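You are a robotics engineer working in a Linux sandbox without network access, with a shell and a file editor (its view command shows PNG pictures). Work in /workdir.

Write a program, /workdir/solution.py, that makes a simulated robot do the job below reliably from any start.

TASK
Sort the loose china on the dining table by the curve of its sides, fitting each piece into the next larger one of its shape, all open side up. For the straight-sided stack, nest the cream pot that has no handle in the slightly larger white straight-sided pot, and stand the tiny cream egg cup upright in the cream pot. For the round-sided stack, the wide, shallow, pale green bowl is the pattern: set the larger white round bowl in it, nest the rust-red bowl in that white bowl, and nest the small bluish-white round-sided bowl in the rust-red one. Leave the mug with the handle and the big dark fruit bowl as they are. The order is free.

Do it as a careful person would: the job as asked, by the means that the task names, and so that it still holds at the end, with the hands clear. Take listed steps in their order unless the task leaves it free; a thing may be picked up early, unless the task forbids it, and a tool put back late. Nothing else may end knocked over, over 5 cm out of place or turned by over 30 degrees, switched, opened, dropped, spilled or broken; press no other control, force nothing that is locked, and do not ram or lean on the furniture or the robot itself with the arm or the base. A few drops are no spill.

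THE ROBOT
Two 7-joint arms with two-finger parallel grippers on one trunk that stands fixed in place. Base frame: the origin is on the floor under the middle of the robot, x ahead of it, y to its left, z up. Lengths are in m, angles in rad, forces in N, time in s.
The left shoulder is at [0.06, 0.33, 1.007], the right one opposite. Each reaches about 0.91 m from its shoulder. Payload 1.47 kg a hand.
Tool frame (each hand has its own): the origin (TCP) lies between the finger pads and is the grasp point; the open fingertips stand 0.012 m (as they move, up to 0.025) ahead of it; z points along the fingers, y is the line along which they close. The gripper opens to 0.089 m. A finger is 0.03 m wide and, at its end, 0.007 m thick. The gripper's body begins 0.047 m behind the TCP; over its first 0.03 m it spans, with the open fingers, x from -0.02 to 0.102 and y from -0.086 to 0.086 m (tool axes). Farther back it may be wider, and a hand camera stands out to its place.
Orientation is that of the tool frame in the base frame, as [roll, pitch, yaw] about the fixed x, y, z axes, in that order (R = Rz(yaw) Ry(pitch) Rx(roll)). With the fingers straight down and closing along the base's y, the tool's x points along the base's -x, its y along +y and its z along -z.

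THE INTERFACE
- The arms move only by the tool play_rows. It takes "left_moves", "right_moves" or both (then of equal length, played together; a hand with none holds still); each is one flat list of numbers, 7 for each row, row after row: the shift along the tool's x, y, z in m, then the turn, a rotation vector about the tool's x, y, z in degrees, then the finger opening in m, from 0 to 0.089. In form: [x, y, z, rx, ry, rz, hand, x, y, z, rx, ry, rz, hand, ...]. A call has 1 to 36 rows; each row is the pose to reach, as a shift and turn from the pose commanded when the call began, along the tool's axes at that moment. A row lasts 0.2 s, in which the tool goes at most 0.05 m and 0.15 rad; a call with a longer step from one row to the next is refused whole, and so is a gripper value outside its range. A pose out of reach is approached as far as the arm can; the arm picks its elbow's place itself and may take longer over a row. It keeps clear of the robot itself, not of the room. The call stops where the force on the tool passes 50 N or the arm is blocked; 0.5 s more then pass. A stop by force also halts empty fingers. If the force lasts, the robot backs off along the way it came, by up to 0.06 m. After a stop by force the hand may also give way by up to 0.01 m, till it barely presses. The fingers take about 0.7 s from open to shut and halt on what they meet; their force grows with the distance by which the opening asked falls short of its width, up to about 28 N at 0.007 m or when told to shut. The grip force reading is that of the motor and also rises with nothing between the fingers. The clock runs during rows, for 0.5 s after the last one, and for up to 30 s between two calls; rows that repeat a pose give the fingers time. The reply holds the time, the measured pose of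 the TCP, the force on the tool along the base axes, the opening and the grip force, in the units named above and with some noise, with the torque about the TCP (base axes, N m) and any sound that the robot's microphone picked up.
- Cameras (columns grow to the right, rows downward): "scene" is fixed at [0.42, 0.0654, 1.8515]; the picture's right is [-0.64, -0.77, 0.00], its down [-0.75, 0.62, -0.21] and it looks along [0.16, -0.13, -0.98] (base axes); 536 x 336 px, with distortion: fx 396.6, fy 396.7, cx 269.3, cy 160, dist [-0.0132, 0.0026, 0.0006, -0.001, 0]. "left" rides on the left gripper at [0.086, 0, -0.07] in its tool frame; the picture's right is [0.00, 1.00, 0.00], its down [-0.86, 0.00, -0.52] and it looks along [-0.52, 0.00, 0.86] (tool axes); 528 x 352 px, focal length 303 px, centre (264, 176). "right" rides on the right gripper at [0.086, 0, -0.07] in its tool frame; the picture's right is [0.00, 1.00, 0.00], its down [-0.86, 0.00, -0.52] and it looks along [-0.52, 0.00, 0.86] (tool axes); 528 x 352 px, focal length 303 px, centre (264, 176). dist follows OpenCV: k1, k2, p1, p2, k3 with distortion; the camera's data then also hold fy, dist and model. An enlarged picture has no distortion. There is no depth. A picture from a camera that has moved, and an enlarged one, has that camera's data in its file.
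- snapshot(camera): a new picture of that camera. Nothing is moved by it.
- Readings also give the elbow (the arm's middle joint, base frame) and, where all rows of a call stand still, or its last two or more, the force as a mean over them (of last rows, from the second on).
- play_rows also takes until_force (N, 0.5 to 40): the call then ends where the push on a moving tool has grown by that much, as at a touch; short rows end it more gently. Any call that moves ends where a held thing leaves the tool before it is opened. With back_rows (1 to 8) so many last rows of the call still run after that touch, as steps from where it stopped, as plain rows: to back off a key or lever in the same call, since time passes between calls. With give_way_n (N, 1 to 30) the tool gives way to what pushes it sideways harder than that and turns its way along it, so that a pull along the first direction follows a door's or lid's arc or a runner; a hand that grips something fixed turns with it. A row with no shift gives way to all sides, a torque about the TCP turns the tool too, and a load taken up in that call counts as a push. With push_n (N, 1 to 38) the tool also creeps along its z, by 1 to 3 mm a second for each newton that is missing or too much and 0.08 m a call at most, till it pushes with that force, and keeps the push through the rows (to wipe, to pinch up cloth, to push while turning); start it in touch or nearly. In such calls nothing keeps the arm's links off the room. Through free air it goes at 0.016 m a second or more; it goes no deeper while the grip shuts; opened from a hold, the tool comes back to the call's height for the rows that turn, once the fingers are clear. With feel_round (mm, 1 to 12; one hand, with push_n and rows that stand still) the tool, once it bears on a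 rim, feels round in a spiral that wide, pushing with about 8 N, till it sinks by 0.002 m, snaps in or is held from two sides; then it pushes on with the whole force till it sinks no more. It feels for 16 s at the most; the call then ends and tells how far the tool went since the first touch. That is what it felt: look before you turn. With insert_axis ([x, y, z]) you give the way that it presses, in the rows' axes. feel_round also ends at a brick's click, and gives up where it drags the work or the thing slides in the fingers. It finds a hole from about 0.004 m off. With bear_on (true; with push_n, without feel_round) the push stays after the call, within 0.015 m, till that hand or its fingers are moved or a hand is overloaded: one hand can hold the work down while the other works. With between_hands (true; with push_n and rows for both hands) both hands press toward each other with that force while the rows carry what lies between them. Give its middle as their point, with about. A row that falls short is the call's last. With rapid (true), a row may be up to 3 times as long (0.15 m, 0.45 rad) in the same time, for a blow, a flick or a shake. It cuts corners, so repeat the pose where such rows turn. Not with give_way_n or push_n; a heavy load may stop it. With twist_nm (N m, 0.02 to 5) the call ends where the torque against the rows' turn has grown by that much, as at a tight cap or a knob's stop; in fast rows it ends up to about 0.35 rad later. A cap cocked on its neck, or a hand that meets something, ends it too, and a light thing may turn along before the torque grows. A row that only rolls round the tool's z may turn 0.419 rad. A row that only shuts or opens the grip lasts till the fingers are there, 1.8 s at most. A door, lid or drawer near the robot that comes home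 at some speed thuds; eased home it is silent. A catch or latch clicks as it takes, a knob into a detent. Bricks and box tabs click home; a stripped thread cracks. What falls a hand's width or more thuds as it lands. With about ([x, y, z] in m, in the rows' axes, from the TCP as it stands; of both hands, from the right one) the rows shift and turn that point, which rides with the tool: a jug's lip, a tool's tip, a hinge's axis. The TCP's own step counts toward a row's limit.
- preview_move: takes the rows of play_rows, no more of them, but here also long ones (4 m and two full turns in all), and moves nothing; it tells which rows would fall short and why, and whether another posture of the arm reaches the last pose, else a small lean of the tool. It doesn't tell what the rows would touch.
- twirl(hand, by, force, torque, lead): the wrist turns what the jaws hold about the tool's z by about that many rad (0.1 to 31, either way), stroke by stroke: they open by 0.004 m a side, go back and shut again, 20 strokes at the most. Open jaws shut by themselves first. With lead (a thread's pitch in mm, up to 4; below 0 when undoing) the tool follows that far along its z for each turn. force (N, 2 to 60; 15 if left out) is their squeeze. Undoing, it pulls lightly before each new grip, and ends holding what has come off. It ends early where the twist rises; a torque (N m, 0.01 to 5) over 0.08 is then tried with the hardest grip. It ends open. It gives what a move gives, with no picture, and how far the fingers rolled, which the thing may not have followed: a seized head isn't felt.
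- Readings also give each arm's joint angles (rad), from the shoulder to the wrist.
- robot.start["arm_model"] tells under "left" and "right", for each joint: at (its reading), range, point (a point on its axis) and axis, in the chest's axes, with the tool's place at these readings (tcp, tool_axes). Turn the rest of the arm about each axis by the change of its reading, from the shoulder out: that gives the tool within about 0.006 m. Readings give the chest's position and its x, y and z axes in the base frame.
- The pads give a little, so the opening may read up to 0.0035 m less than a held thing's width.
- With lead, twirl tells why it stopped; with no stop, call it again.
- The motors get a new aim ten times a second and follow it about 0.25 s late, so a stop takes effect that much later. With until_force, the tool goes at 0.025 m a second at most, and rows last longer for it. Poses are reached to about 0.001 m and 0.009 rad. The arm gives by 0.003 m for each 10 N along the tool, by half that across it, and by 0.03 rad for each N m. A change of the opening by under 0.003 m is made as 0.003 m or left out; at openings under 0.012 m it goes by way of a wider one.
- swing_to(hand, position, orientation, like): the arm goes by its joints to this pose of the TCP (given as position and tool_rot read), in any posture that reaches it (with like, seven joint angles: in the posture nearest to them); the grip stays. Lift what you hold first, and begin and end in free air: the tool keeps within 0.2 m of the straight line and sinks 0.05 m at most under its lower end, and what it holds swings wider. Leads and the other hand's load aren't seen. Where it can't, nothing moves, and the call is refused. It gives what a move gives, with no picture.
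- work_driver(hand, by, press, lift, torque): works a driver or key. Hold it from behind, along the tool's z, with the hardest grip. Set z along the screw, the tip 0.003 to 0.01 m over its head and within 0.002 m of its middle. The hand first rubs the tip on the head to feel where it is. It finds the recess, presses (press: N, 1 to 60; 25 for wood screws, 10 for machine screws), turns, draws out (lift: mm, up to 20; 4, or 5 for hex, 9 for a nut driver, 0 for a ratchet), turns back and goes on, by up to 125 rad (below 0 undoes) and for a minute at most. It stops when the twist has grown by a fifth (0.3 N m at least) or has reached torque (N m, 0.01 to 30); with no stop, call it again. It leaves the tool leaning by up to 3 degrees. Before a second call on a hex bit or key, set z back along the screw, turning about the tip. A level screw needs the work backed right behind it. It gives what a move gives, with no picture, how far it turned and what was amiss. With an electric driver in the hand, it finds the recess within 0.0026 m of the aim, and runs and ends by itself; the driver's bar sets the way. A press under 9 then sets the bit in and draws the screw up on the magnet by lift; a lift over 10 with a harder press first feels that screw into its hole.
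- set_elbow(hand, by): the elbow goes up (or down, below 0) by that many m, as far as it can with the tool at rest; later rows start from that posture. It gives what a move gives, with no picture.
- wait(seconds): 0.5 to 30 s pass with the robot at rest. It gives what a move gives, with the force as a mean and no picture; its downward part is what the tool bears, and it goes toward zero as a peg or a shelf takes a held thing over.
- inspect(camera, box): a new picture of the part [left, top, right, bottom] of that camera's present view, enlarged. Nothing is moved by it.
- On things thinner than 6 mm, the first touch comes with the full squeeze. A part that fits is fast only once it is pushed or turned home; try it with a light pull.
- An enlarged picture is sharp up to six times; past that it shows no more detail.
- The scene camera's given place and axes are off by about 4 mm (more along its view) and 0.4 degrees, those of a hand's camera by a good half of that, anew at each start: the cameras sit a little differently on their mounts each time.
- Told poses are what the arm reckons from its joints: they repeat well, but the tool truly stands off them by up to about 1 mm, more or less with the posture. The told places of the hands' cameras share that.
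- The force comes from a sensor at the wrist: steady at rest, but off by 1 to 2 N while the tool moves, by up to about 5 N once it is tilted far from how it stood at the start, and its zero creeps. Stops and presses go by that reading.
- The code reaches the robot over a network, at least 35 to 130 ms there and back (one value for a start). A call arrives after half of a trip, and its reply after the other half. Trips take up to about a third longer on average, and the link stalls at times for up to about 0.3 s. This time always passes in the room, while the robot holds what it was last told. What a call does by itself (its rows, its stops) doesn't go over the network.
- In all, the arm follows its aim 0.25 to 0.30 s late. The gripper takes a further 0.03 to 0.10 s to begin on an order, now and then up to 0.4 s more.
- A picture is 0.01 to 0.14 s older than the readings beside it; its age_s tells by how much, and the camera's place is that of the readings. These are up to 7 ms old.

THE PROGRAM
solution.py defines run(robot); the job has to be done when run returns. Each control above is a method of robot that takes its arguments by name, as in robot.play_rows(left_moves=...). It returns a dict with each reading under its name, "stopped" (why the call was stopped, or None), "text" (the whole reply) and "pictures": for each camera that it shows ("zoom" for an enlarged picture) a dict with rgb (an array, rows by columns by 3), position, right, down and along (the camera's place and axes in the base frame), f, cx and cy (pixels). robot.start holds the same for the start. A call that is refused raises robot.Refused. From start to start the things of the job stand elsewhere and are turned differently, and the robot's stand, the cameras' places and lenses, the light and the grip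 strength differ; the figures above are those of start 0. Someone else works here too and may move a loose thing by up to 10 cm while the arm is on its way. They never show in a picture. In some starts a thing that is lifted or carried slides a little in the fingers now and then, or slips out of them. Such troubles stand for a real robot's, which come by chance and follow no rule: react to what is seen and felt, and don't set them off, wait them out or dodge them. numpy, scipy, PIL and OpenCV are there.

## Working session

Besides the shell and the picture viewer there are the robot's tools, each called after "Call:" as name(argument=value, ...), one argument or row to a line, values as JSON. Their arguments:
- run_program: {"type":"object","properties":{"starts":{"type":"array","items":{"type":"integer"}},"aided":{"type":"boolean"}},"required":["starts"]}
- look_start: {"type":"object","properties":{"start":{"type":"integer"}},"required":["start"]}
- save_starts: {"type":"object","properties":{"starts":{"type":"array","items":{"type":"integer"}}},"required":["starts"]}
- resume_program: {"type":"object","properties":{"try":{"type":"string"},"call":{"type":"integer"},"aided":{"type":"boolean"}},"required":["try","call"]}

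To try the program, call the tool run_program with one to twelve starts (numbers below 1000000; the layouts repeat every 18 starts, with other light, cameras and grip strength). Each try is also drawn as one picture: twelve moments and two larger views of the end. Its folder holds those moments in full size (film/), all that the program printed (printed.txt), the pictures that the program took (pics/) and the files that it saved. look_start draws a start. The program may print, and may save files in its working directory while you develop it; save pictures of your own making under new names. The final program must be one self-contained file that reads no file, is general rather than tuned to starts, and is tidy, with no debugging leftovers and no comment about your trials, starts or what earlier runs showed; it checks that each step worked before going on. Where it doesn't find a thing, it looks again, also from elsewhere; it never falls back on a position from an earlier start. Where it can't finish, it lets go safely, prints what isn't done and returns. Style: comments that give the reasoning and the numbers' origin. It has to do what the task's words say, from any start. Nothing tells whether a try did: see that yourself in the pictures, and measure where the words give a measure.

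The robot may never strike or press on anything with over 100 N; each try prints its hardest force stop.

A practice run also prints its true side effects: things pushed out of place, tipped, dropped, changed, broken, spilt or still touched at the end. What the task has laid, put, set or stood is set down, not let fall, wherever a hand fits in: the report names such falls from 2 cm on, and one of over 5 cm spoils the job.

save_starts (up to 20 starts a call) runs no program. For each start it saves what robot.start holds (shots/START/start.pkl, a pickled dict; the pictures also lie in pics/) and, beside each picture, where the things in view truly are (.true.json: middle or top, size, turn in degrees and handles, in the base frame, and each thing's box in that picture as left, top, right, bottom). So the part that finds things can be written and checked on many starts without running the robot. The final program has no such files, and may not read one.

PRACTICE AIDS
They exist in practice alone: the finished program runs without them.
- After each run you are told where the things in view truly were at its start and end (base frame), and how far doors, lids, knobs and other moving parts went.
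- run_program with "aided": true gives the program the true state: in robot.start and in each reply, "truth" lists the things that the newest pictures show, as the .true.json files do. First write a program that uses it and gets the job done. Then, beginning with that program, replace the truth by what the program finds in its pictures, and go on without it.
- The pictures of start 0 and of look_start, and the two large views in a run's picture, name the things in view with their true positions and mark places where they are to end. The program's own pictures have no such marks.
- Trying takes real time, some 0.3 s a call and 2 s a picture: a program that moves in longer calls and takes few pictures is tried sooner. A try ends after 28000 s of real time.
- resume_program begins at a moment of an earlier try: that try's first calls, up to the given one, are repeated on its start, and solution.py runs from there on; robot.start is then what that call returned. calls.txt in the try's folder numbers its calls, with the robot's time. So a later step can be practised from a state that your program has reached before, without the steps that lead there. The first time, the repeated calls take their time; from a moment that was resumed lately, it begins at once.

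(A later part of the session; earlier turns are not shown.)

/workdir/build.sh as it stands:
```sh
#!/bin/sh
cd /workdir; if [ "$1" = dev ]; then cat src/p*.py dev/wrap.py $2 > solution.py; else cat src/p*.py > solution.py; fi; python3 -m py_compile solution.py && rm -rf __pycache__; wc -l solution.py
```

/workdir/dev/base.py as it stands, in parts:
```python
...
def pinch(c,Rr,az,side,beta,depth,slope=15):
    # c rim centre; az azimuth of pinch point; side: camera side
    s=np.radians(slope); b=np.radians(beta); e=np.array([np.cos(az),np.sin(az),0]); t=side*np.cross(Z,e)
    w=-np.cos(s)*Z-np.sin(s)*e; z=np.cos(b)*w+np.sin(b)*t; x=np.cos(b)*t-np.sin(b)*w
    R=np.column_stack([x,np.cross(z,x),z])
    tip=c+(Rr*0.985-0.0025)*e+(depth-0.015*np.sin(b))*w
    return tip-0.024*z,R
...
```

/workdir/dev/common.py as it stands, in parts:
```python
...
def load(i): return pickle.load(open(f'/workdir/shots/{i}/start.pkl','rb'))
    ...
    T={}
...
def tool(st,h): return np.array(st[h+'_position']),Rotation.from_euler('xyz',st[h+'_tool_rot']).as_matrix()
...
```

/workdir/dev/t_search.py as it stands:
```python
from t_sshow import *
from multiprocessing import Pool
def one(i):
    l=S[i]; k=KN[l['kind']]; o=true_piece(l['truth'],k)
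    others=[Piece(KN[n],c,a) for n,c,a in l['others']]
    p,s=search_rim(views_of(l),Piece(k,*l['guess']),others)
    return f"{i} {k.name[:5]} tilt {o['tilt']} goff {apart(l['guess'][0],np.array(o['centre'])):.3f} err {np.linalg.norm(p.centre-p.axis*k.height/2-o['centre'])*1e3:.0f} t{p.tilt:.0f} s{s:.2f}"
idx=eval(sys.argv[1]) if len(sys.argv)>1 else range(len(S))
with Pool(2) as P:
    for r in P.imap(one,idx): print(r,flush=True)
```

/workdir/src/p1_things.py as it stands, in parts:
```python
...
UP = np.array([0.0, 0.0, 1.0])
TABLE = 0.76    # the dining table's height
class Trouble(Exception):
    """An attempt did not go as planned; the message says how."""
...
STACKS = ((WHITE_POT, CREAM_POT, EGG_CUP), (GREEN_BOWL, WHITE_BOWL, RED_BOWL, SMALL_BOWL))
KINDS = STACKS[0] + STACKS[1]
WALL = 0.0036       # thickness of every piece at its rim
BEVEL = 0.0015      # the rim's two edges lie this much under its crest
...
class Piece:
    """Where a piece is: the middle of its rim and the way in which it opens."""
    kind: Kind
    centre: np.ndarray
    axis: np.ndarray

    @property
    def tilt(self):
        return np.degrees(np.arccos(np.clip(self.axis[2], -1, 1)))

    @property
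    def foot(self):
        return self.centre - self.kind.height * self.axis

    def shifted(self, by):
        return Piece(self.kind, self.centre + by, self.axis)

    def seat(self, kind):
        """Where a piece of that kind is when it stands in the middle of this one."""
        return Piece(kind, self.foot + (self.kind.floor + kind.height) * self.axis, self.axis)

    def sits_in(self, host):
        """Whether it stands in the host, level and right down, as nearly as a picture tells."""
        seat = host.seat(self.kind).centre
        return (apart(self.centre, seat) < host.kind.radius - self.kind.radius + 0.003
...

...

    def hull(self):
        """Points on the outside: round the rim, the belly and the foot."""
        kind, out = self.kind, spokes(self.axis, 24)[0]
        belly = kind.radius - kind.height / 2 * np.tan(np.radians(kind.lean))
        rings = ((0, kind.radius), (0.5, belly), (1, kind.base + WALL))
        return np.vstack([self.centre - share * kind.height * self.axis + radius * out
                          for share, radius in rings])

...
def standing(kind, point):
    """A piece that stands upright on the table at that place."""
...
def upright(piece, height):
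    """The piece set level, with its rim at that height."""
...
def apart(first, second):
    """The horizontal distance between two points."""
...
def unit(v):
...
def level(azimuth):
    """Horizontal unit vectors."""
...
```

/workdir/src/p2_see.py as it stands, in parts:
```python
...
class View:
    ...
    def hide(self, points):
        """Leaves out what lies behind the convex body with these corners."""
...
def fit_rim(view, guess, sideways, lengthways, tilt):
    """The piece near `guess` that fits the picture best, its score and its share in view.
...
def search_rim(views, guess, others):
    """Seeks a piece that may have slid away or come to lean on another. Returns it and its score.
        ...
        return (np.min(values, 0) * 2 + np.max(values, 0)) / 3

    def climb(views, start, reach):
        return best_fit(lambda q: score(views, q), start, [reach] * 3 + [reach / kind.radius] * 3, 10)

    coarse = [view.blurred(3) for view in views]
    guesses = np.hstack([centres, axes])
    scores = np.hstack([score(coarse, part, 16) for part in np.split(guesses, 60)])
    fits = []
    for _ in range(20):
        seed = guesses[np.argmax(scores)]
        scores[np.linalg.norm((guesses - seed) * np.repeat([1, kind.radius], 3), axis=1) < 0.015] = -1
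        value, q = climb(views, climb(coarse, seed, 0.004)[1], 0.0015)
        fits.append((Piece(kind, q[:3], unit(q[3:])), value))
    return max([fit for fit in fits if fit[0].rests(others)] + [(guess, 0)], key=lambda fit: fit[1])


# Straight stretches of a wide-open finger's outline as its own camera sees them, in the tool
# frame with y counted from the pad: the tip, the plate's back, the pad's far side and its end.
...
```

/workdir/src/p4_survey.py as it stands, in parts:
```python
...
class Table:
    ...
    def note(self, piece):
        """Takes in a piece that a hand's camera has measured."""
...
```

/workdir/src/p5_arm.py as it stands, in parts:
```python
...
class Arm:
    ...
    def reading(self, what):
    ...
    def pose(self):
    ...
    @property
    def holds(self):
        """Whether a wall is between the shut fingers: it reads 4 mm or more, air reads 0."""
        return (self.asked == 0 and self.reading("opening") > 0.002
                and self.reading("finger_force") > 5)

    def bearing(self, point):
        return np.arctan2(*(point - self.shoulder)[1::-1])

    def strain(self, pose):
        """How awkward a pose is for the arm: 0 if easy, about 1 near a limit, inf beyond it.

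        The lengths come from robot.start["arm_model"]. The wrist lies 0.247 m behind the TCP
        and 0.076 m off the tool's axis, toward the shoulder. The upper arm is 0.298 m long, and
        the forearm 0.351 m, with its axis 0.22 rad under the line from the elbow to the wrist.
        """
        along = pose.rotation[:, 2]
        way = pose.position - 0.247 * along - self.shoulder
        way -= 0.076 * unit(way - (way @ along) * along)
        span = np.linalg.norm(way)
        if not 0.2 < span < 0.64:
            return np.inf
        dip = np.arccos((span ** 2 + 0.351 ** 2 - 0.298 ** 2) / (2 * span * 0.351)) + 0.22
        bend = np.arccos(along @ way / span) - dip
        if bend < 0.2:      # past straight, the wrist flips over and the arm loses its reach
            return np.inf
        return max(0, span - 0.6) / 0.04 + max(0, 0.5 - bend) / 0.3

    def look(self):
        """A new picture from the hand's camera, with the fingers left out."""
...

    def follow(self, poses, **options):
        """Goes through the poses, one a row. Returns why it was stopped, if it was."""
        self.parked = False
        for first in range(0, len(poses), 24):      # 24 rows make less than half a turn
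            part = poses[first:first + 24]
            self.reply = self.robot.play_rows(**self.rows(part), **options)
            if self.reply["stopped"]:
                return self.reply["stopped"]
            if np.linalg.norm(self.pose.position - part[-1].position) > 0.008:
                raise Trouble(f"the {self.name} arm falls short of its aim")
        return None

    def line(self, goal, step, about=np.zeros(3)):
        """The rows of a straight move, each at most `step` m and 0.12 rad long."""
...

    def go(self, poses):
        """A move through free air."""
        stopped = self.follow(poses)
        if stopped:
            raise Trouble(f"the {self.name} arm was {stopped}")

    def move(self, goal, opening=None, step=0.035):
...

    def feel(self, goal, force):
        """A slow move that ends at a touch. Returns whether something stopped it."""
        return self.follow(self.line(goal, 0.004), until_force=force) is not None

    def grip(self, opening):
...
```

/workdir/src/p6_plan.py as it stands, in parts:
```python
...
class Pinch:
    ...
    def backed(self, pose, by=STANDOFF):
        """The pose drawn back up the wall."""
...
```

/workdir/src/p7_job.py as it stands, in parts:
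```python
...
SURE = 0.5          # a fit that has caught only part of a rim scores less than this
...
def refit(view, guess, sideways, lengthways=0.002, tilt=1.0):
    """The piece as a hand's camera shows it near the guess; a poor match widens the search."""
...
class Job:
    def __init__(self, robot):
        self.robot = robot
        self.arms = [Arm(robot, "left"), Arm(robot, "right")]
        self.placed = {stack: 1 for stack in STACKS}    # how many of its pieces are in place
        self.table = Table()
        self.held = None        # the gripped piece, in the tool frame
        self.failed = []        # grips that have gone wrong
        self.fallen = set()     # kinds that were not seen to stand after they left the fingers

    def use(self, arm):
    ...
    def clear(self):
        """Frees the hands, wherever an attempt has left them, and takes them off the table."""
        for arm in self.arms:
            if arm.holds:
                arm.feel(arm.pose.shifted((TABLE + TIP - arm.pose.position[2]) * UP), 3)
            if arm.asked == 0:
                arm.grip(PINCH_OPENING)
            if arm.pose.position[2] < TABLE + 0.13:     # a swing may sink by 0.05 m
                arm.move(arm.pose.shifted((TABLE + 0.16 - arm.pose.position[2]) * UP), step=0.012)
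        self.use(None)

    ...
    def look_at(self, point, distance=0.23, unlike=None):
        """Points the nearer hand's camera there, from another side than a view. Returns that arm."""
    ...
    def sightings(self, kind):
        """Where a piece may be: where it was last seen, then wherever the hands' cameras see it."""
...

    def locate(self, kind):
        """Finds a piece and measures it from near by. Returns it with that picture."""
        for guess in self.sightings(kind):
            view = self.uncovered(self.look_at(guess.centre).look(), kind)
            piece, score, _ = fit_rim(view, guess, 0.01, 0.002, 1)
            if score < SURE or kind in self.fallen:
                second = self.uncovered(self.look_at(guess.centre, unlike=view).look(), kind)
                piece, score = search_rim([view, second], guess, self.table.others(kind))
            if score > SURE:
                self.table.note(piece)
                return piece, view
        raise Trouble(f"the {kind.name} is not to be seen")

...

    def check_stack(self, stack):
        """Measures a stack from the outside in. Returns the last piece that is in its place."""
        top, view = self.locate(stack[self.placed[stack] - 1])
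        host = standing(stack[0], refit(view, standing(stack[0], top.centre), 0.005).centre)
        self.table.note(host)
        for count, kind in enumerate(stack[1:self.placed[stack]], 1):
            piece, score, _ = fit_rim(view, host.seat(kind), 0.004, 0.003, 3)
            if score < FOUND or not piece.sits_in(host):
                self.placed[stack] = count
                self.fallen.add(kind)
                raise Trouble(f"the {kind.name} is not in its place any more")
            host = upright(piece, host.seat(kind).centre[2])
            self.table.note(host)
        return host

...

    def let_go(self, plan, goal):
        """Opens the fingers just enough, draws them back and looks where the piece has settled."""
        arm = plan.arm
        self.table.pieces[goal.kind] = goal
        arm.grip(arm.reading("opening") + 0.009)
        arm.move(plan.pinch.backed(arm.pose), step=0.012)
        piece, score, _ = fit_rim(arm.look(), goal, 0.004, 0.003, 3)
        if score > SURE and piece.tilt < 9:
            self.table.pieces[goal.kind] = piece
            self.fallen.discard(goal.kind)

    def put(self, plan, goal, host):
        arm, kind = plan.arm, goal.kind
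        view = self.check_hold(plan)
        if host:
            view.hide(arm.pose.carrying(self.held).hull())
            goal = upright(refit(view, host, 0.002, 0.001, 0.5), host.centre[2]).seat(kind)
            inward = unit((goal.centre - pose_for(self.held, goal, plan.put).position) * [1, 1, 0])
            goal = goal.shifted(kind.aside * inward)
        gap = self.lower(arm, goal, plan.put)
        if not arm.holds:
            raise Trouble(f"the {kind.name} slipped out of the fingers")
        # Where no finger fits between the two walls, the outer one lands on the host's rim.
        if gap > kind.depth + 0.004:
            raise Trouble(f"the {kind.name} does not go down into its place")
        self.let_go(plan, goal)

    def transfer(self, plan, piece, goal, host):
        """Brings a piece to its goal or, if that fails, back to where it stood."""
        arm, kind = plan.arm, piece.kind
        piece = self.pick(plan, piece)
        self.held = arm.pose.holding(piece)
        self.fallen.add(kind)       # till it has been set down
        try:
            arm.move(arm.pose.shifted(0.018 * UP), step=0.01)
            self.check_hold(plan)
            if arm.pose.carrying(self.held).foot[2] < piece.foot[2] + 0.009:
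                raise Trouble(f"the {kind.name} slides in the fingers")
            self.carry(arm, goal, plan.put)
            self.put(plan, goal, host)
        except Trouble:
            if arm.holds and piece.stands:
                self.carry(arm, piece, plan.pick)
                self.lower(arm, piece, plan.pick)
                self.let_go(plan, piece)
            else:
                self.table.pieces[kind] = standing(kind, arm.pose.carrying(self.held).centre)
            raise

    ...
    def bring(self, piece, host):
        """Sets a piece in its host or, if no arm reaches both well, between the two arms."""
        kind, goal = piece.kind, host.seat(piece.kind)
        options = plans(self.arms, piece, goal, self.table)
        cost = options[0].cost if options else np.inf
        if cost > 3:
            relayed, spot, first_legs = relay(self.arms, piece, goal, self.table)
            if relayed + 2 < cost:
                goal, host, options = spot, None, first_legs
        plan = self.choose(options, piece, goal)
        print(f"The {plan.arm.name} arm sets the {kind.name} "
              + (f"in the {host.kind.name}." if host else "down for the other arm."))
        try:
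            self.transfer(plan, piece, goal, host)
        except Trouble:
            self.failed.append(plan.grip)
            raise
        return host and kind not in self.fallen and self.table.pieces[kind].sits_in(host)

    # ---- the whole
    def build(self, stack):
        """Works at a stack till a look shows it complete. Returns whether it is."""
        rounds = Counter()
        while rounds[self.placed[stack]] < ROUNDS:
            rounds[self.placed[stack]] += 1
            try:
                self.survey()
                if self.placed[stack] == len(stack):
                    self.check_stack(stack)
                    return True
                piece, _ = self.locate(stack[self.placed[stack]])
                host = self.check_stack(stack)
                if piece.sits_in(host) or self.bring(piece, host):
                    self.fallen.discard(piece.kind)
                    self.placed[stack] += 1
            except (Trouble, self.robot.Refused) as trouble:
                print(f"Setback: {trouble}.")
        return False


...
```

```bash
cd /workdir && show(){ grep -v SURVEY runs/$1/printed.txt | grep -B$3 -m$4 "$2" | cut -c1-215; echo ------; }; show 017_start3 "falls short" 7 2; show 017_start16 "falls short" 12 1; show 017_start15 "falls short" 5 1;  show 017_start19 "falls short" 4 1; show 017_start0 "egg cup slipped" 14 1
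```

```text
   #82 t105.2 play_ r 15r p[0.8101, -0.1522, 0.8933] F[0.0, -0.2, -1.2] q[-0.1, 1.2, 0.9, 0.8, -1.0, 1.2, 0.6] op 0.0119 24.5 | [0.817, -0.136, 0.862] tilt 4 z [0.836, 0.888] 
     fit #83 egg cup at [ 0.816 -0.135  0.888] moved [-0.1  0.8 -0.8] tilt 3.4 score 0.61 seen 0.57 err [0.2 0.8 1.2] true tilt 4
     fit #83 cream pot at [ 0.817 -0.134  0.82 ] moved [0.5 1.6 0.5] tilt 0.0 score 0.76 seen 0.53 err [ 0.6  1.4 -0. ] true tilt 0
   #84 t106.7 play_ r 1r p[0.8113, -0.1482, 0.894] F[0.2, 0.2, -0.4] q[0.1, 1.3, 0.9, 0.4, -0.9, 1.4, 0.5] op 0.0119 23.8 | [0.816, -0.132, 0.863] tilt 0 z [0.838, 0.887] 
   #85 t111.3 play_ r 20r p[0.813, -0.1486, 0.8254] F[0.3, 0.3, 0.7] q[-0.0, 1.3, 0.9, 0.6, -1.0, 1.2, 0.6] op 0.0119 24.0 | [0.818, -0.132, 0.794] tilt 0 z [0.77, 0.818] stopped in row 20 (right hand): the force on
   #86 t112.3 play_ r 1r p[0.8122, -0.1479, 0.8254] F[-0.2, 1.6, -0.1] q[-0.0, 1.3, 0.9, 0.7, -1.0, 1.2, 0.6] op 0.0209 0.1 | [0.817, -0.136, 0.794] tilt 0 z [0.77, 0.818] 
   #87 t114.2 play_ r 8r p[0.8167, -0.1518, 0.8809] F[0.5, 0.7, 0.3] q[0.1, 1.3, 0.9, 0.4, -0.9, 1.3, 0.5] op 0.0212 0.1 | [0.817, -0.136, 0.794] tilt 0 z [0.77, 0.818] 
Setback: the right arm falls short of its aim.
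   #88 t116.4 play_ r 4r p[0.8145, -0.1532, 0.9096] F[-0.4, -0.3, 1.0] q[0.2, 1.2, 0.4, 0.4, -0.4, 1.3, 0.4] op 0.0212 0.2 | [0.817, -0.136, 0.794] tilt 0 z [0.77, 0.818] 
Setback: the right arm falls short of its aim.
------
   #55 t70.1 play_ r 1r p[0.5444, 0.066, 0.8432] F[0.0, 0.1, -0.3] q[-0.1, 0.9, 1.1, 1.7, -1.1, 1.0, 1.3] op 0.0237 0.1 | [0.549, 0.088, 0.784] tilt 0 z [0.76, 0.808] 
   #56 t72.1 play_ r 7r p[0.5424, 0.0688, 0.819] F[0.1, 0.0, -0.1] q[-0.1, 0.9, 1.1, 1.7, -1.2, 1.0, 1.4] op 0.0237 0.0 | [0.549, 0.088, 0.784] tilt 0 z [0.76, 0.808] 
   #57 t73.2 play_ r 1r p[0.5423, 0.0688, 0.8191] F[-0.4, 0.0, 0.1] q[-0.1, 0.9, 1.1, 1.7, -1.2, 1.0, 1.4] op 0.0102 27.5 | [0.546, 0.088, 0.784] tilt 1 z [0.76, 0.809] 
   #58 t74.2 play_ r 2r p[0.5423, 0.0683, 0.837] F[-0.1, -0.1, -1.0] q[-0.1, 0.9, 1.1, 1.7, -1.1, 1.0, 1.3] op 0.0102 28.1 | [0.546, 0.088, 0.803] tilt 1 z [0.778, 0.827] 
     fit #59 egg cup at [0.546 0.087 0.829] moved [-2.7  0.4  3.4] tilt 0.8 score 0.56 seen 0.57 err [ 0.1 -0.7  2. ] true tilt 1
   #60 t78.6 play_ r 17r p[0.7805, -0.1124, 0.8991] F[-0.2, 0.0, -0.9] q[-0.1, 1.2, 1.0, 0.8, -1.0, 1.3, 0.6] op 0.0096 27.7 | [0.786, -0.094, 0.864] tilt 5 z [0.837, 0.89] 
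     fit #61 egg cup at [ 0.784 -0.093  0.889] moved [-0.8  0.4 -1.6] tilt 3.2 score 0.61 seen 0.56 err [-1.5  0.3  2.4] true tilt 5
     fit #61 cream pot at [ 0.786 -0.093  0.821] moved [0.1 0.6 1.3] tilt 0.2 score 0.75 seen 0.57 err [0.1 0.3 0.8] true tilt 0
   #62 t79.8 play_ r 1r p[0.7833, -0.11, 0.8996] F[-0.3, -0.4, -0.3] q[0.1, 1.3, 1.0, 0.5, -1.0, 1.4, 0.5] op 0.0096 28.0 | [0.787, -0.091, 0.864] tilt 1 z [0.84, 0.889] 
   #63 t84.3 play_ r 20r p[0.784, -0.1089, 0.83] F[-0.2, -0.1, 0.4] q[-0.0, 1.3, 1.0, 0.7, -1.0, 1.3, 0.6] op 0.0096 28.0 | [0.788, -0.09, 0.794] tilt 1 z [0.77, 0.819] stopped in row 20 (right hand): the force on t
   #64 t85.4 play_ r 1r p[0.7839, -0.1088, 0.83] F[-0.5, 0.6, 0.0] q[-0.0, 1.3, 1.0, 0.7, -1.0, 1.3, 0.6] op 0.0189 0.1 | [0.787, -0.092, 0.794] tilt 0 z [0.77, 0.818] 
   #65 t87.6 play_ r 8r p[0.7872, -0.1114, 0.8943] F[-0.2, -0.2, -0.4] q[0.2, 1.3, 0.9, 0.4, -0.9, 1.4, 0.5] op 0.0189 0.0 | [0.787, -0.093, 0.794] tilt 0 z [0.77, 0.818] 
Setback: the right arm falls short of its aim.
------
     fit #51 white pot at [0.798 0.006 0.819] moved [ 0.7 -1.3 -0.5] tilt 0.0 score 0.72 seen 0.39 err [ 0.7 -0.  -0.5] true tilt 0
   #52 t72.7 play_ r 1r p[0.789, -0.0277, 0.9118] F[1.1, 0.0, -2.0] q[0.3, 1.3, 0.8, 0.3, -0.9, 1.3, 0.6] op 0.0076 28.1 | [0.796, 0.009, 0.87] tilt 1 z [0.842, 0.898] 
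   #53 t77.6 play_ r 22r p[0.7916, -0.0281, 0.8381] F[1.7, -0.2, -0.5] q[0.2, 1.3, 0.8, 0.6, -0.9, 1.1, 0.7] op 0.0076 27.7 | [0.798, 0.008, 0.796] tilt 1 z [0.768, 0.825] stopped in row 22 (right hand): the force o
   #54 t78.6 play_ r 1r p[0.7912, -0.0276, 0.8385] F[0.5, 1.6, 1.2] q[0.2, 1.3, 0.8, 0.6, -0.9, 1.1, 0.7] op 0.0163 0.1 | [0.798, 0.006, 0.793] tilt 0 z [0.765, 0.82] 
   #55 t81.3 play_ r 8r p[0.7909, -0.0312, 0.8901] F[0.8, -0.3, -0.6] q[0.3, 1.3, 0.8, 0.4, -0.9, 1.3, 0.6] op 0.0167 0.1 | [0.798, 0.005, 0.793] tilt 0 z [0.765, 0.82] 
Setback: the right arm falls short of its aim.
------
   #81 t107.8 play_ r 1r p[0.8043, -0.2004, 0.8978] F[0.6, 0.2, -1.3] q[-0.0, 1.3, 1.0, 0.4, -0.8, 1.4, -0.6] op 0.0117 27.7 | [0.82, -0.209, 0.86] tilt 3 z [0.835, 0.886] 
   #82 t112.4 play_ r 19r p[0.8085, -0.2005, 0.8322] F[0.5, 0.1, 0.5] q[-0.1, 1.3, 0.8, 0.7, -0.7, 1.2, -0.5] op 0.0117 27.8 | [0.824, -0.21, 0.795] tilt 2 z [0.77, 0.82] stopped in row 19 (right hand): the force on
   #83 t113.5 play_ r 1r p[0.8085, -0.2006, 0.8321] F[0.4, -0.2, -0.1] q[-0.1, 1.3, 0.8, 0.7, -0.7, 1.2, -0.5] op 0.0207 0.0 | [0.823, -0.208, 0.794] tilt 0 z [0.77, 0.818] 
   #84 t115.6 play_ r 8r p[0.8063, -0.1983, 0.8956] F[0.2, 0.5, 0.1] q[0.0, 1.3, 0.8, 0.4, -0.6, 1.4, -0.6] op 0.0207 0.0 | [0.823, -0.207, 0.794] tilt 0 z [0.77, 0.818] 
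Setback: the right arm falls short of its aim.
------
   #75 t105.1 play_ r 6r p[0.6952, -0.1077, 0.9533] F[-0.5, 0.1, -0.2] q[-0.5, 1.0, 1.3, 1.4, -1.1, 1.3, -1.1] op 0.0887 0.1 
     fit #76 cream pot at [ 0.747 -0.103  0.822] moved [14.  -1.3  2.3] tilt 0.8 score 0.77 seen 1.00 err [0.1 1.3 1.6] true tilt 0
     fit #76 white pot at [ 0.743 -0.104  0.82 ] moved [-4.  -0.9 -0.3] tilt 0.1 score 0.72 seen 1.00 err [ 0.8  1.5 -0.3] true tilt 0
     fit #76 cream pot at [ 0.746 -0.103  0.823] moved [3.5 1.  3. ] tilt 1.0 score 0.77 seen 1.00 err [-0.4  1.7  2.5] true tilt 0
The right arm sets the egg cup in the cream pot.
  PLAN right side -1 slant 0 pick 31 put -62 cost 1.0
   #78 t109.8 play_ r 12r p[0.548, -0.0801, 0.8967] F[-0.4, -0.3, -0.4] q[-0.6, 0.8, 1.3, 1.8, -0.7, 1.2, 0.3] op 0.0235 0.1 | [0.529, -0.053, 0.784] tilt 0 z [0.76, 0.808] 
     fit #79 egg cup at [ 0.525 -0.052  0.804] moved [-3.5  0.9 -1.4] tilt 5.1 score 0.69 seen 1.00 err [-5.3  2.8 -4. ] true tilt 0
   #80 t111.2 play_ r 2r p[0.5382, -0.0729, 0.8439] F[-0.4, 0.0, -0.1] q[-0.5, 0.9, 1.2, 1.8, -0.7, 1.1, 0.4] op 0.0235 0.0 | [0.529, -0.053, 0.784] tilt 0 z [0.76, 0.808] 
     fit #81 egg cup at [ 0.524 -0.052  0.804] moved [-1.3 -0.3 -0.3] tilt 4.5 score 0.58 seen 0.83 err [-6.5  2.2 -4.3] true tilt 0
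   #82 t112.3 play_ r 1r p[0.5363, -0.0719, 0.8349] F[-0.7, 0.0, -0.2] q[-0.5, 0.9, 1.2, 1.8, -0.8, 1.1, 0.4] op 0.0235 0.1 | [0.529, -0.053, 0.784] tilt 0 z [0.76, 0.808] 
   #83 t114.4 play_ r 7r p[0.5341, -0.0685, 0.8124] F[-0.3, 0.0, 0.2] q[-0.5, 0.9, 1.2, 1.8, -0.8, 1.0, 0.4] op 0.0235 0.1 | [0.528, -0.054, 0.784] tilt 0 z [0.76, 0.808] 
   #84 t115.7 play_ r 1r p[0.5344, -0.0687, 0.8111] F[-0.2, 0.1, -0.5] q[-0.5, 0.9, 1.2, 1.8, -0.8, 1.0, 0.4] op 0.0107 27.9 | [0.524, -0.052, 0.786] tilt 4 z [0.76, 0.812] 
   #85 t116.7 play_ r 2r p[0.5344, -0.0691, 0.83] F[-0.3, 0.2, -1.0] q[-0.5, 0.9, 1.2, 1.8, -0.7, 1.1, 0.4] op 0.0119 0.1 | [0.524, -0.053, 0.802] tilt 2 z [0.777, 0.827] 
Setback: the egg cup slipped out of the fingers.
------
```

```bash
cd /workdir && show(){ grep -v SURVEY runs/$1/printed.txt | grep -B$3 -m$4 "$2" | cut -c1-215; echo ------; }; show 017_start17 "slides in" 13 1; grep -h -A0 PLAN runs/017_start{3,16,15,19}/printed.txt | head -30; cd dev; cat > t_span.py <<'EOF'
from logs import *
rows=[]
for run in sorted(glob.glob('/workdir/runs/01[357]*')):
    if not os.path.exists(run+'/log.pkl'): continue
    for l in pickle.load(open(run+'/log.pkl','rb')):
        if l['call']!='play_rows': continue
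        h='left' if 'left_moves' in l['args'] else 'right'; r=l['rep']; p,R=tool(r,h); sh=np.array([.06,.33 if h=='left' else -.33,1.007])
        along=R[:,2]; way=p-.247*along-sh; way-=0.076*unit(way-(way@along)*along); q=r[h+'_joint angles']
        rows.append((np.linalg.norm(way),q[3],q[0],q[4],q[5],int(run.split('/')[-1][:3])))
rows=np.array(rows)
for lo,hi in ((0,.45),(.45,.55),(.55,.65),(.65,.8),(.8,1.0),(1.0,1.2)):
    m=rows[(rows[:,1]>=lo)&(rows[:,1]<hi)]; print(lo,hi,len(m),'span',np.percentile(m[:,0],[0,50,100]).round(3),'q5',np.percentile(m[:,3],[0,50,100]).round(1),[int((m[:,5]==k).sum()) for k in(13,15,17)])
m=rows[rows[:,0]>.6]; print(np.round(m[np.argsort(m[:,3])][::max(1,len(m)//30)],3))
EOF
python3 t_span.py
```

```text
   #186 t262.6 play_ r 1r p[0.6633, -0.3467, 0.8416] F[0.0, -0.3, 0.1] q[-0.7, 0.7, 0.8, 1.8, -1.0, 0.9, 2.6] op 0.0235 0.1 | [0.718, -0.373, 0.783] tilt 0 z [0.76, 0.806] 
   #187 t264.6 play_ r 7r p[0.6678, -0.3495, 0.8177] F[0.0, -0.4, 0.2] q[-0.6, 0.7, 0.8, 1.8, -1.0, 0.9, 2.6] op 0.0235 0.0 | [0.718, -0.373, 0.783] tilt 0 z [0.76, 0.806] 
   #188 t265.8 play_ r 1r p[0.6681, -0.3502, 0.8181] F[0.6, 0.1, 0.2] q[-0.6, 0.7, 0.8, 1.8, -1.0, 0.9, 2.6] op 0.0059 26.8 | [0.718, -0.373, 0.783] tilt 0 z [0.76, 0.806] 
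   #189 t266.8 play_ r 2r p[0.6676, -0.3504, 0.8368] F[0.1, -0.2, -0.2] q[-0.6, 0.7, 0.8, 1.8, -1.0, 0.9, 2.6] op 0.0073 12.9 | [0.714, -0.37, 0.788] tilt 12 z [0.749, 0.826] 
     fit #190 small bluish-white bowl at [ 0.718 -0.374  0.825] moved [ 1.  -1.5 -0.5] tilt 9.3 score 0.31 seen 0.81 err [ 3.8 -0.8 13.1] true tilt 9
     fit #190 small bluish-white bowl at [ 0.719 -0.372  0.81 ] moved [0.1 0.6 2. ] tilt 12.1 score 0.63 seen 0.76 err [-0.5  0.2 -1.1] true tilt 9
   #191 t268.4 play_ r 2r p[0.6674, -0.3493, 0.8533] F[-0.3, -0.6, -1.7] q[-0.7, 0.7, 0.9, 1.7, -1.0, 1.0, 2.6] op 0.0057 26.8 | [0.718, -0.371, 0.813] tilt 2 z [0.787, 0.838] 
   #192 t269.7 play_ r 3r p[0.6625, -0.3509, 0.8423] F[-0.2, -0.6, -1.7] q[-0.6, 0.6, 0.8, 1.9, -1.2, 0.8, 2.8] op 0.0057 26.6 | [0.72, -0.375, 0.814] tilt 10 z [0.778, 0.851] 
   #193 t271.3 play_ r 1r p[0.6625, -0.3494, 0.8423] F[-0.5, -0.7, -1.8] q[-0.6, 0.6, 0.8, 1.9, -1.2, 0.8, 2.9] op 0.0057 25.8 | [0.72, -0.373, 0.815] tilt 11 z [0.778, 0.851] 
   #194 t273.6 play_ r 7r p[0.6622, -0.3496, 0.8152] F[-0.2, -0.3, -1.0] q[-0.6, 0.6, 0.7, 1.9, -1.3, 0.7, 2.9] op 0.0057 26.3 | [0.719, -0.373, 0.787] tilt 11 z [0.751, 0.824] stopped in row 7 (right hand): the for
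   #195 t274.6 play_ r 1r p[0.6623, -0.3507, 0.8154] F[0.4, -0.5, 0.4] q[-0.6, 0.6, 0.7, 1.9, -1.3, 0.7, 2.9] op 0.0151 0.7 | [0.722, -0.374, 0.785] tilt 5 z [0.756, 0.814] 
   #196 t276.9 play_ r 8r p[0.6251, -0.3367, 0.8906] F[-0.2, -0.4, -0.4] q[-0.7, 0.3, 0.8, 2.1, -1.0, 0.7, 2.8] op 0.0149 0.1 | [0.718, -0.374, 0.783] tilt 0 z [0.76, 0.806] 
     fit #197 small bluish-white bowl at [ 0.717 -0.374  0.807] moved [-0.1 -1.   0.7] tilt 0.5 score 0.60 seen 0.85 err [-0.8  0.4  1.4] true tilt 0
Setback: the small bluish-white bowl slides in the fingers.
------
  PLAN right side -1 slant 15 pick 34 put -26 cost 2.7
--
  PLAN right side 1 slant 15 pick -4 put 64 cost 3.0
--
  PLAN right side -1 slant 20 pick 41 put -6 cost 3.4
--
  PLAN left side 1 slant 0 pick 26 put 44 cost 0.6
--
  PLAN left side -1 slant 0 pick -22 put -96 cost 0.5
--
  PLAN right side 1 slant 0 pick 62 put 22 cost 0.3
--
  PLAN left side -1 slant 0 pick -22 put -126 cost 0.5
--
  PLAN right side -1 slant 5 pick 22 put -52 cost 1.9
--
  PLAN right side -1 slant 15 pick 0 put -2 cost 2.7
--
  PLAN left side 1 slant 0 pick 26 put 44 cost 0.8
--
  PLAN left side -1 slant 0 pick -12 put -96 cost 0.6
--
  PLAN right side 1 slant 0 pick 63 put 41 cost 0.2
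--
  PLAN left side 1 slant 0 pick -20 put 73 cost 0.4
--
  PLAN left side 1 slant 20 pick -52 put 16 cost 3.5
--
  PLAN right side -1 slant 20 pick 20 put -5 cost 3.6
--
0 0.45 12 span [0.647 0.648 0.648] q5 [-1.2 -0.9 -0.4] [1, 3, 8]
0.45 0.55 8 span [0.644 0.646 0.647] q5 [-1.3 -1.1 -0.8] [2, 0, 6]
0.55 0.65 17 span [0.641 0.643 0.645] q5 [-1.2 -1.1 -0.8] [10, 1, 6]
0.65 0.8 90 span [0.63  0.636 0.642] q5 [-1.3 -1.  -0.6] [38, 24, 28]
0.8 1.0 132 span [0.613 0.625 0.634] q5 [-1.4 -1.  -0.6] [63, 26, 43]
1.0 1.2 192 span [0.587 0.598 0.617] q5 [-1.4 -1.2 -0.6] [67, 56, 69]
[[ 0.614  0.981 -0.148 -1.356  1.051 13.   ]
 [ 0.601  1.096 -0.454 -1.323  1.22  15.   ]
 [ 0.616  0.96  -0.14  -1.304  1.061 13.   ]
 [ 0.617  0.951  0.38  -1.271  1.124 17.   ]
 [ 0.632  0.778  0.394 -1.255  0.958 13.   ]
 [ 0.628  0.845 -0.456 -1.246  1.157 13.   ]
 [ 0.6    1.108 -0.162 -1.225  1.145 15.   ]
 [ 0.639  0.674  0.213 -1.206  1.03  13.   ]
 [ 0.623  0.899 -0.087 -1.187  1.424 13.   ]
 [ 0.637  0.712  0.068 -1.171  1.073 17.   ]
 [ 0.641  0.641  0.038 -1.141  1.108 13.   ]
 [ 0.626  0.862 -0.23  -1.121  1.124 15.   ]
 [ 0.631  0.805 -0.042 -1.107  1.555 13.   ]
 [ 0.625  0.888 -0.215 -1.079  1.178 15.   ]
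 [ 0.625  0.89  -0.122 -1.054  1.127 15.   ]
 [ 0.617  0.969 -0.166 -1.038  1.091 13.   ]
 [ 0.6    1.117 -0.709 -1.018  1.007 13.   ]
 [ 0.624  0.892  0.002 -1.004  0.827 17.   ]
 [ 0.629  0.843 -0.229 -0.976  1.244 13.   ]
 [ 0.637  0.728  0.059 -0.969  1.45  13.   ]
 [ 0.635  0.759  0.051 -0.963  0.984 17.   ]
 [ 0.638  0.717 -0.098 -0.949  1.487 15.   ]
 [ 0.632  0.799 -0.098 -0.939  1.251 15.   ]
 [ 0.638  0.709 -0.079 -0.899  1.517 15.   ]
 [ 0.647  0.353  0.157 -0.866  1.424 17.   ]
 [ 0.635  0.771  0.038 -0.812  1.354 17.   ]
 [ 0.609  1.063 -0.29  -0.787  1.319 17.   ]
 [ 0.609  1.068 -0.033 -0.752  1.171 13.   ]
 [ 0.631  0.841  0.024 -0.698  1.229 17.   ]
 [ 0.623  0.939  0.012 -0.668  1.241 15.   ]
 [ 0.633  0.817  0.056 -0.611  1.382 15.   ]
 [ 0.648  0.44   0.15  -0.424  1.274 17.   ]]
```

```bash
cd /workdir && python3 - <<'EOF'
def sub(path, old, new):
    s=open(path).read(); assert s.count(old)==1,(path,old,s.count(old)); open(path,'w').write(s.replace(old,new))
def cut(path, a, b, new):
    s=open(path).read(); i=s.index(a); j=s.index(b,i) if b else len(s); open(path,'w').write(s[:i]+new+s[j:])
P='src/p1_things.py'
cut(P,'    @property\n    def stands','    def hull(','''    @property
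    def stands(self):
        """Whether it stands on the table or a napkin, as nearly as a picture tells."""
        return self.kind.radius * np.radians(self.tilt) < 0.004 and self.foot[2] < TABLE + 0.006

    def touches(self, others):
        """Whether it is so near to another piece that it may lie in it or lean on it."""
        return any(apart(self.centre, other.centre) < self.kind.radius + other.kind.radius + 0.012
                   for other in others)

''')
sub(P,'''KINDS = STACKS[0] + STACKS[1]
''','''HOSTS = {kind: stack[:rank] for stack in STACKS for rank, kind in enumerate(stack)}
''')
P='src/p2_see.py'
cut(P,'    fits = []\n    for _ in range(20):','# Straight stretches','''    fits = [(guess, 0)]
    for _ in range(20):
        seed = guesses[np.argmax(scores)]
        scores[np.linalg.norm((guesses - seed) * np.repeat([1, kind.radius], 3), axis=1) < 0.015] = -1
        value, q = climb(views, climb(coarse, seed, 0.004)[1], 0.0015)
        piece = Piece(kind, q[:3], unit(q[3:]))
        if piece.hull()[:, 2].min() < TABLE - 0.008:
            continue
        if piece.stands:
            fits.append((standing(kind, piece.centre), value))
        elif piece.touches(others):     # else it would have nothing to rest on
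            fits.append((piece, value))
    return max(fits, key=lambda fit: fit[1])


''')
P='src/p5_arm.py'
cut(P,'    @property\n    def holds','    def bearing','''    def holds(self):
        """Whether a wall is between the shut fingers: it reads 4 mm or more, air reads 0."""
        if self.asked == 0 and self.reading("finger_force") < 15:   # still shutting, or giving way
            self.grip(0)
        return self.asked == 0 and self.reading("opening") > 0.002

''')
sub(P,'''        return max(0, span - 0.6) / 0.04 + max(0, 0.5 - bend) / 0.3
''','''        # Levelling a piece that droops in the fingers can take another 0.02 m of the span.
        return max(0, span - 0.6) / 0.04 + max(0, span - 0.62) / 0.01 + max(0, 0.5 - bend) / 0.3
''')
sub(P,'def follow(self, poses, **options):','def follow(self, poses, slack=0.008, **options):')
sub(P,'part[-1].position) > 0.008:','part[-1].position) > slack:')
sub(P,'''    def go(self, poses):
        """A move through free air."""
        stopped = self.follow(poses)
''','''    def go(self, poses, **options):
        """A move through free air."""
        stopped = self.follow(poses, **options)
''')
sub(P,'''    def feel(self''','''    def withdraw(self, goal):
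        """A slow move away from the china, as far toward the goal as the arm reaches."""
        self.go(self.line(goal, 0.012), slack=np.inf)

    def feel(self''')
P='src/p7_job.py'
s=open(P).read().replace('arm.holds:','arm.holds():').replace('arm.holds and','arm.holds() and'); open(P,'w').write(s)
sub(P,'''        self.fallen = set()     # kinds that were not seen to stand after they left the fingers
''','')
sub(P,'''            if arm.pose.position[2] < TABLE + 0.13:     # a swing may sink by 0.05 m
                arm.move(arm.pose.shifted((TABLE + 0.16 - arm.pose.position[2]) * UP), step=0.012)
''','''            rise = TABLE + 0.15 - arm.pose.position[2]      # the swing may sink by 0.05 m
            if rise > 0.01:     # a little toward the shoulder, as the arm may be at full stretch
                arm.withdraw(arm.pose.shifted(rise * (UP - 0.3 * level(arm.bearing(arm.pose.position)))))
''')
cut(P,'    def locate(','    def check_stack(','''    def look_for(self, guess, unlike=None):
        """A near view of a piece, without the other china but for what it is to stand in."""
        view = self.look_at(guess.centre, unlike=unlike).look()
        for other in self.table.others(guess.kind):
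            if other.kind not in HOSTS[guess.kind]:
                view.hide(other.hull())
        return view

    def locate(self, kind, loose):
        """Finds a piece and measures it from near by. Returns it with that picture."""
        others = self.table.others(kind)
        for guess in self.sightings(kind):
            view = self.look_for(guess)
            piece, score, _ = fit_rim(view, guess, 0.01, 0.002, 1)
            if score < SURE or loose and piece.touches(others):
                piece, score = search_rim([view, self.look_for(guess, view)], guess, others)
            if score > SURE:
                self.table.note(piece)
                return piece, view
        raise Trouble(f"the {kind.name} is not to be seen")

''')
sub(P,'self.locate(stack[self.placed[stack] - 1])','self.locate(stack[self.placed[stack] - 1], loose=False)')
sub(P,'self.locate(stack[self.placed[stack]])','self.locate(stack[self.placed[stack]], loose=True)')
sub(P,'''                self.fallen.add(kind)
''','')
cut(P,'    def let_go(','    def put(','''    def let_go(self, plan, goal):
        """Opens the fingers just enough and draws them back."""
        arm = plan.arm
        self.table.pieces[goal.kind] = goal
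        arm.grip(arm.reading("opening") + 0.009)
        arm.withdraw(plan.pinch.backed(arm.pose))

''')
sub(P,'''        self.fallen.add(kind)       # till it has been set down
''','')
sub(P,'''        return host and kind not in self.fallen and self.table.pieces[kind].sits_in(host)
''','''        return host and refit(plan.arm.look(), goal, 0.004, 0.003, 3).sits_in(host)
''')
sub(P,'''                    self.fallen.discard(piece.kind)
''','')
EOF
grep -n KINDS src/*.py; sed -i 's/^TN=/KINDS=STACKS[0]+STACKS[1]\nTN=/' dev/common.py; ./build.sh dev; sed -n '/def transfer/,/def choose/p' src/p7_job.py; cd dev; OMP_NUM_THREADS=1 python3 t_search.py "[1,3,5,16,29,30,31,43,44,45,46,48]"
```

```text
1256 solution.py
    def transfer(self, plan, piece, goal, host):
        """Brings a piece to its goal or, if that fails, back to where it stood."""
        arm, kind = plan.arm, piece.kind
        piece = self.pick(plan, piece)
        self.held = arm.pose.holding(piece)
        try:
            arm.move(arm.pose.shifted(0.018 * UP), step=0.01)
            self.check_hold(plan)
            if arm.pose.carrying(self.held).foot[2] < piece.foot[2] + 0.009:
                raise Trouble(f"the {kind.name} slides in the fingers")
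            self.carry(arm, goal, plan.put)
            self.put(plan, goal, host)
        except Trouble:
            if arm.holds() and piece.stands:
                self.carry(arm, piece, plan.pick)
                self.lower(arm, piece, plan.pick)
                self.let_go(plan, piece)
            else:
                self.table.pieces[kind] = standing(kind, arm.pose.carrying(self.held).centre)
            raise

    def choose(self, options, piece, goal):
1 cream tilt 53 goff 0.035 err 5 t48 s0.57
3 white tilt 30 goff 0.012 err 1 t30 s0.73
5 small tilt 35 goff 0.009 err 2 t36 s0.68
16 cream tilt 0 goff 0.002 err 1 t0 s0.62
29 white tilt 14 goff 0.009 err 2 t14 s0.75
30 rust- tilt 0 goff 0.002 err 2 t5 s0.75
31 small tilt 26 goff 0.012 err 2 t26 s0.71
43 white tilt 0 goff 0.003 err 1 t0 s0.71
44 rust- tilt 0 goff 0.007 err 1 t3 s0.74
45 small tilt 30 goff 0.012 err 0 t30 s0.67
46 cream tilt 0 goff 0.000 err 2 t0 s0.66
48 egg c tilt 10 goff 0.007 err 4 t14 s0.64
```

```bash
cd /workdir && python3 - <<'EOF'
def sub(path, old, new):
    s=open(path).read(); assert s.count(old)==1,(path,old,s.count(old)); open(path,'w').write(s.replace(old,new))
sub('src/p2_see.py','fits.append((standing(kind, piece.centre), value))','fits.append((upright(piece, piece.centre[2]), value))')
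sub('src/p1_things.py','self.foot[2] < TABLE + 0.006','self.foot[2] < TABLE + 0.008')
EOF
./build.sh dev
```

```text
1256 solution.py
```

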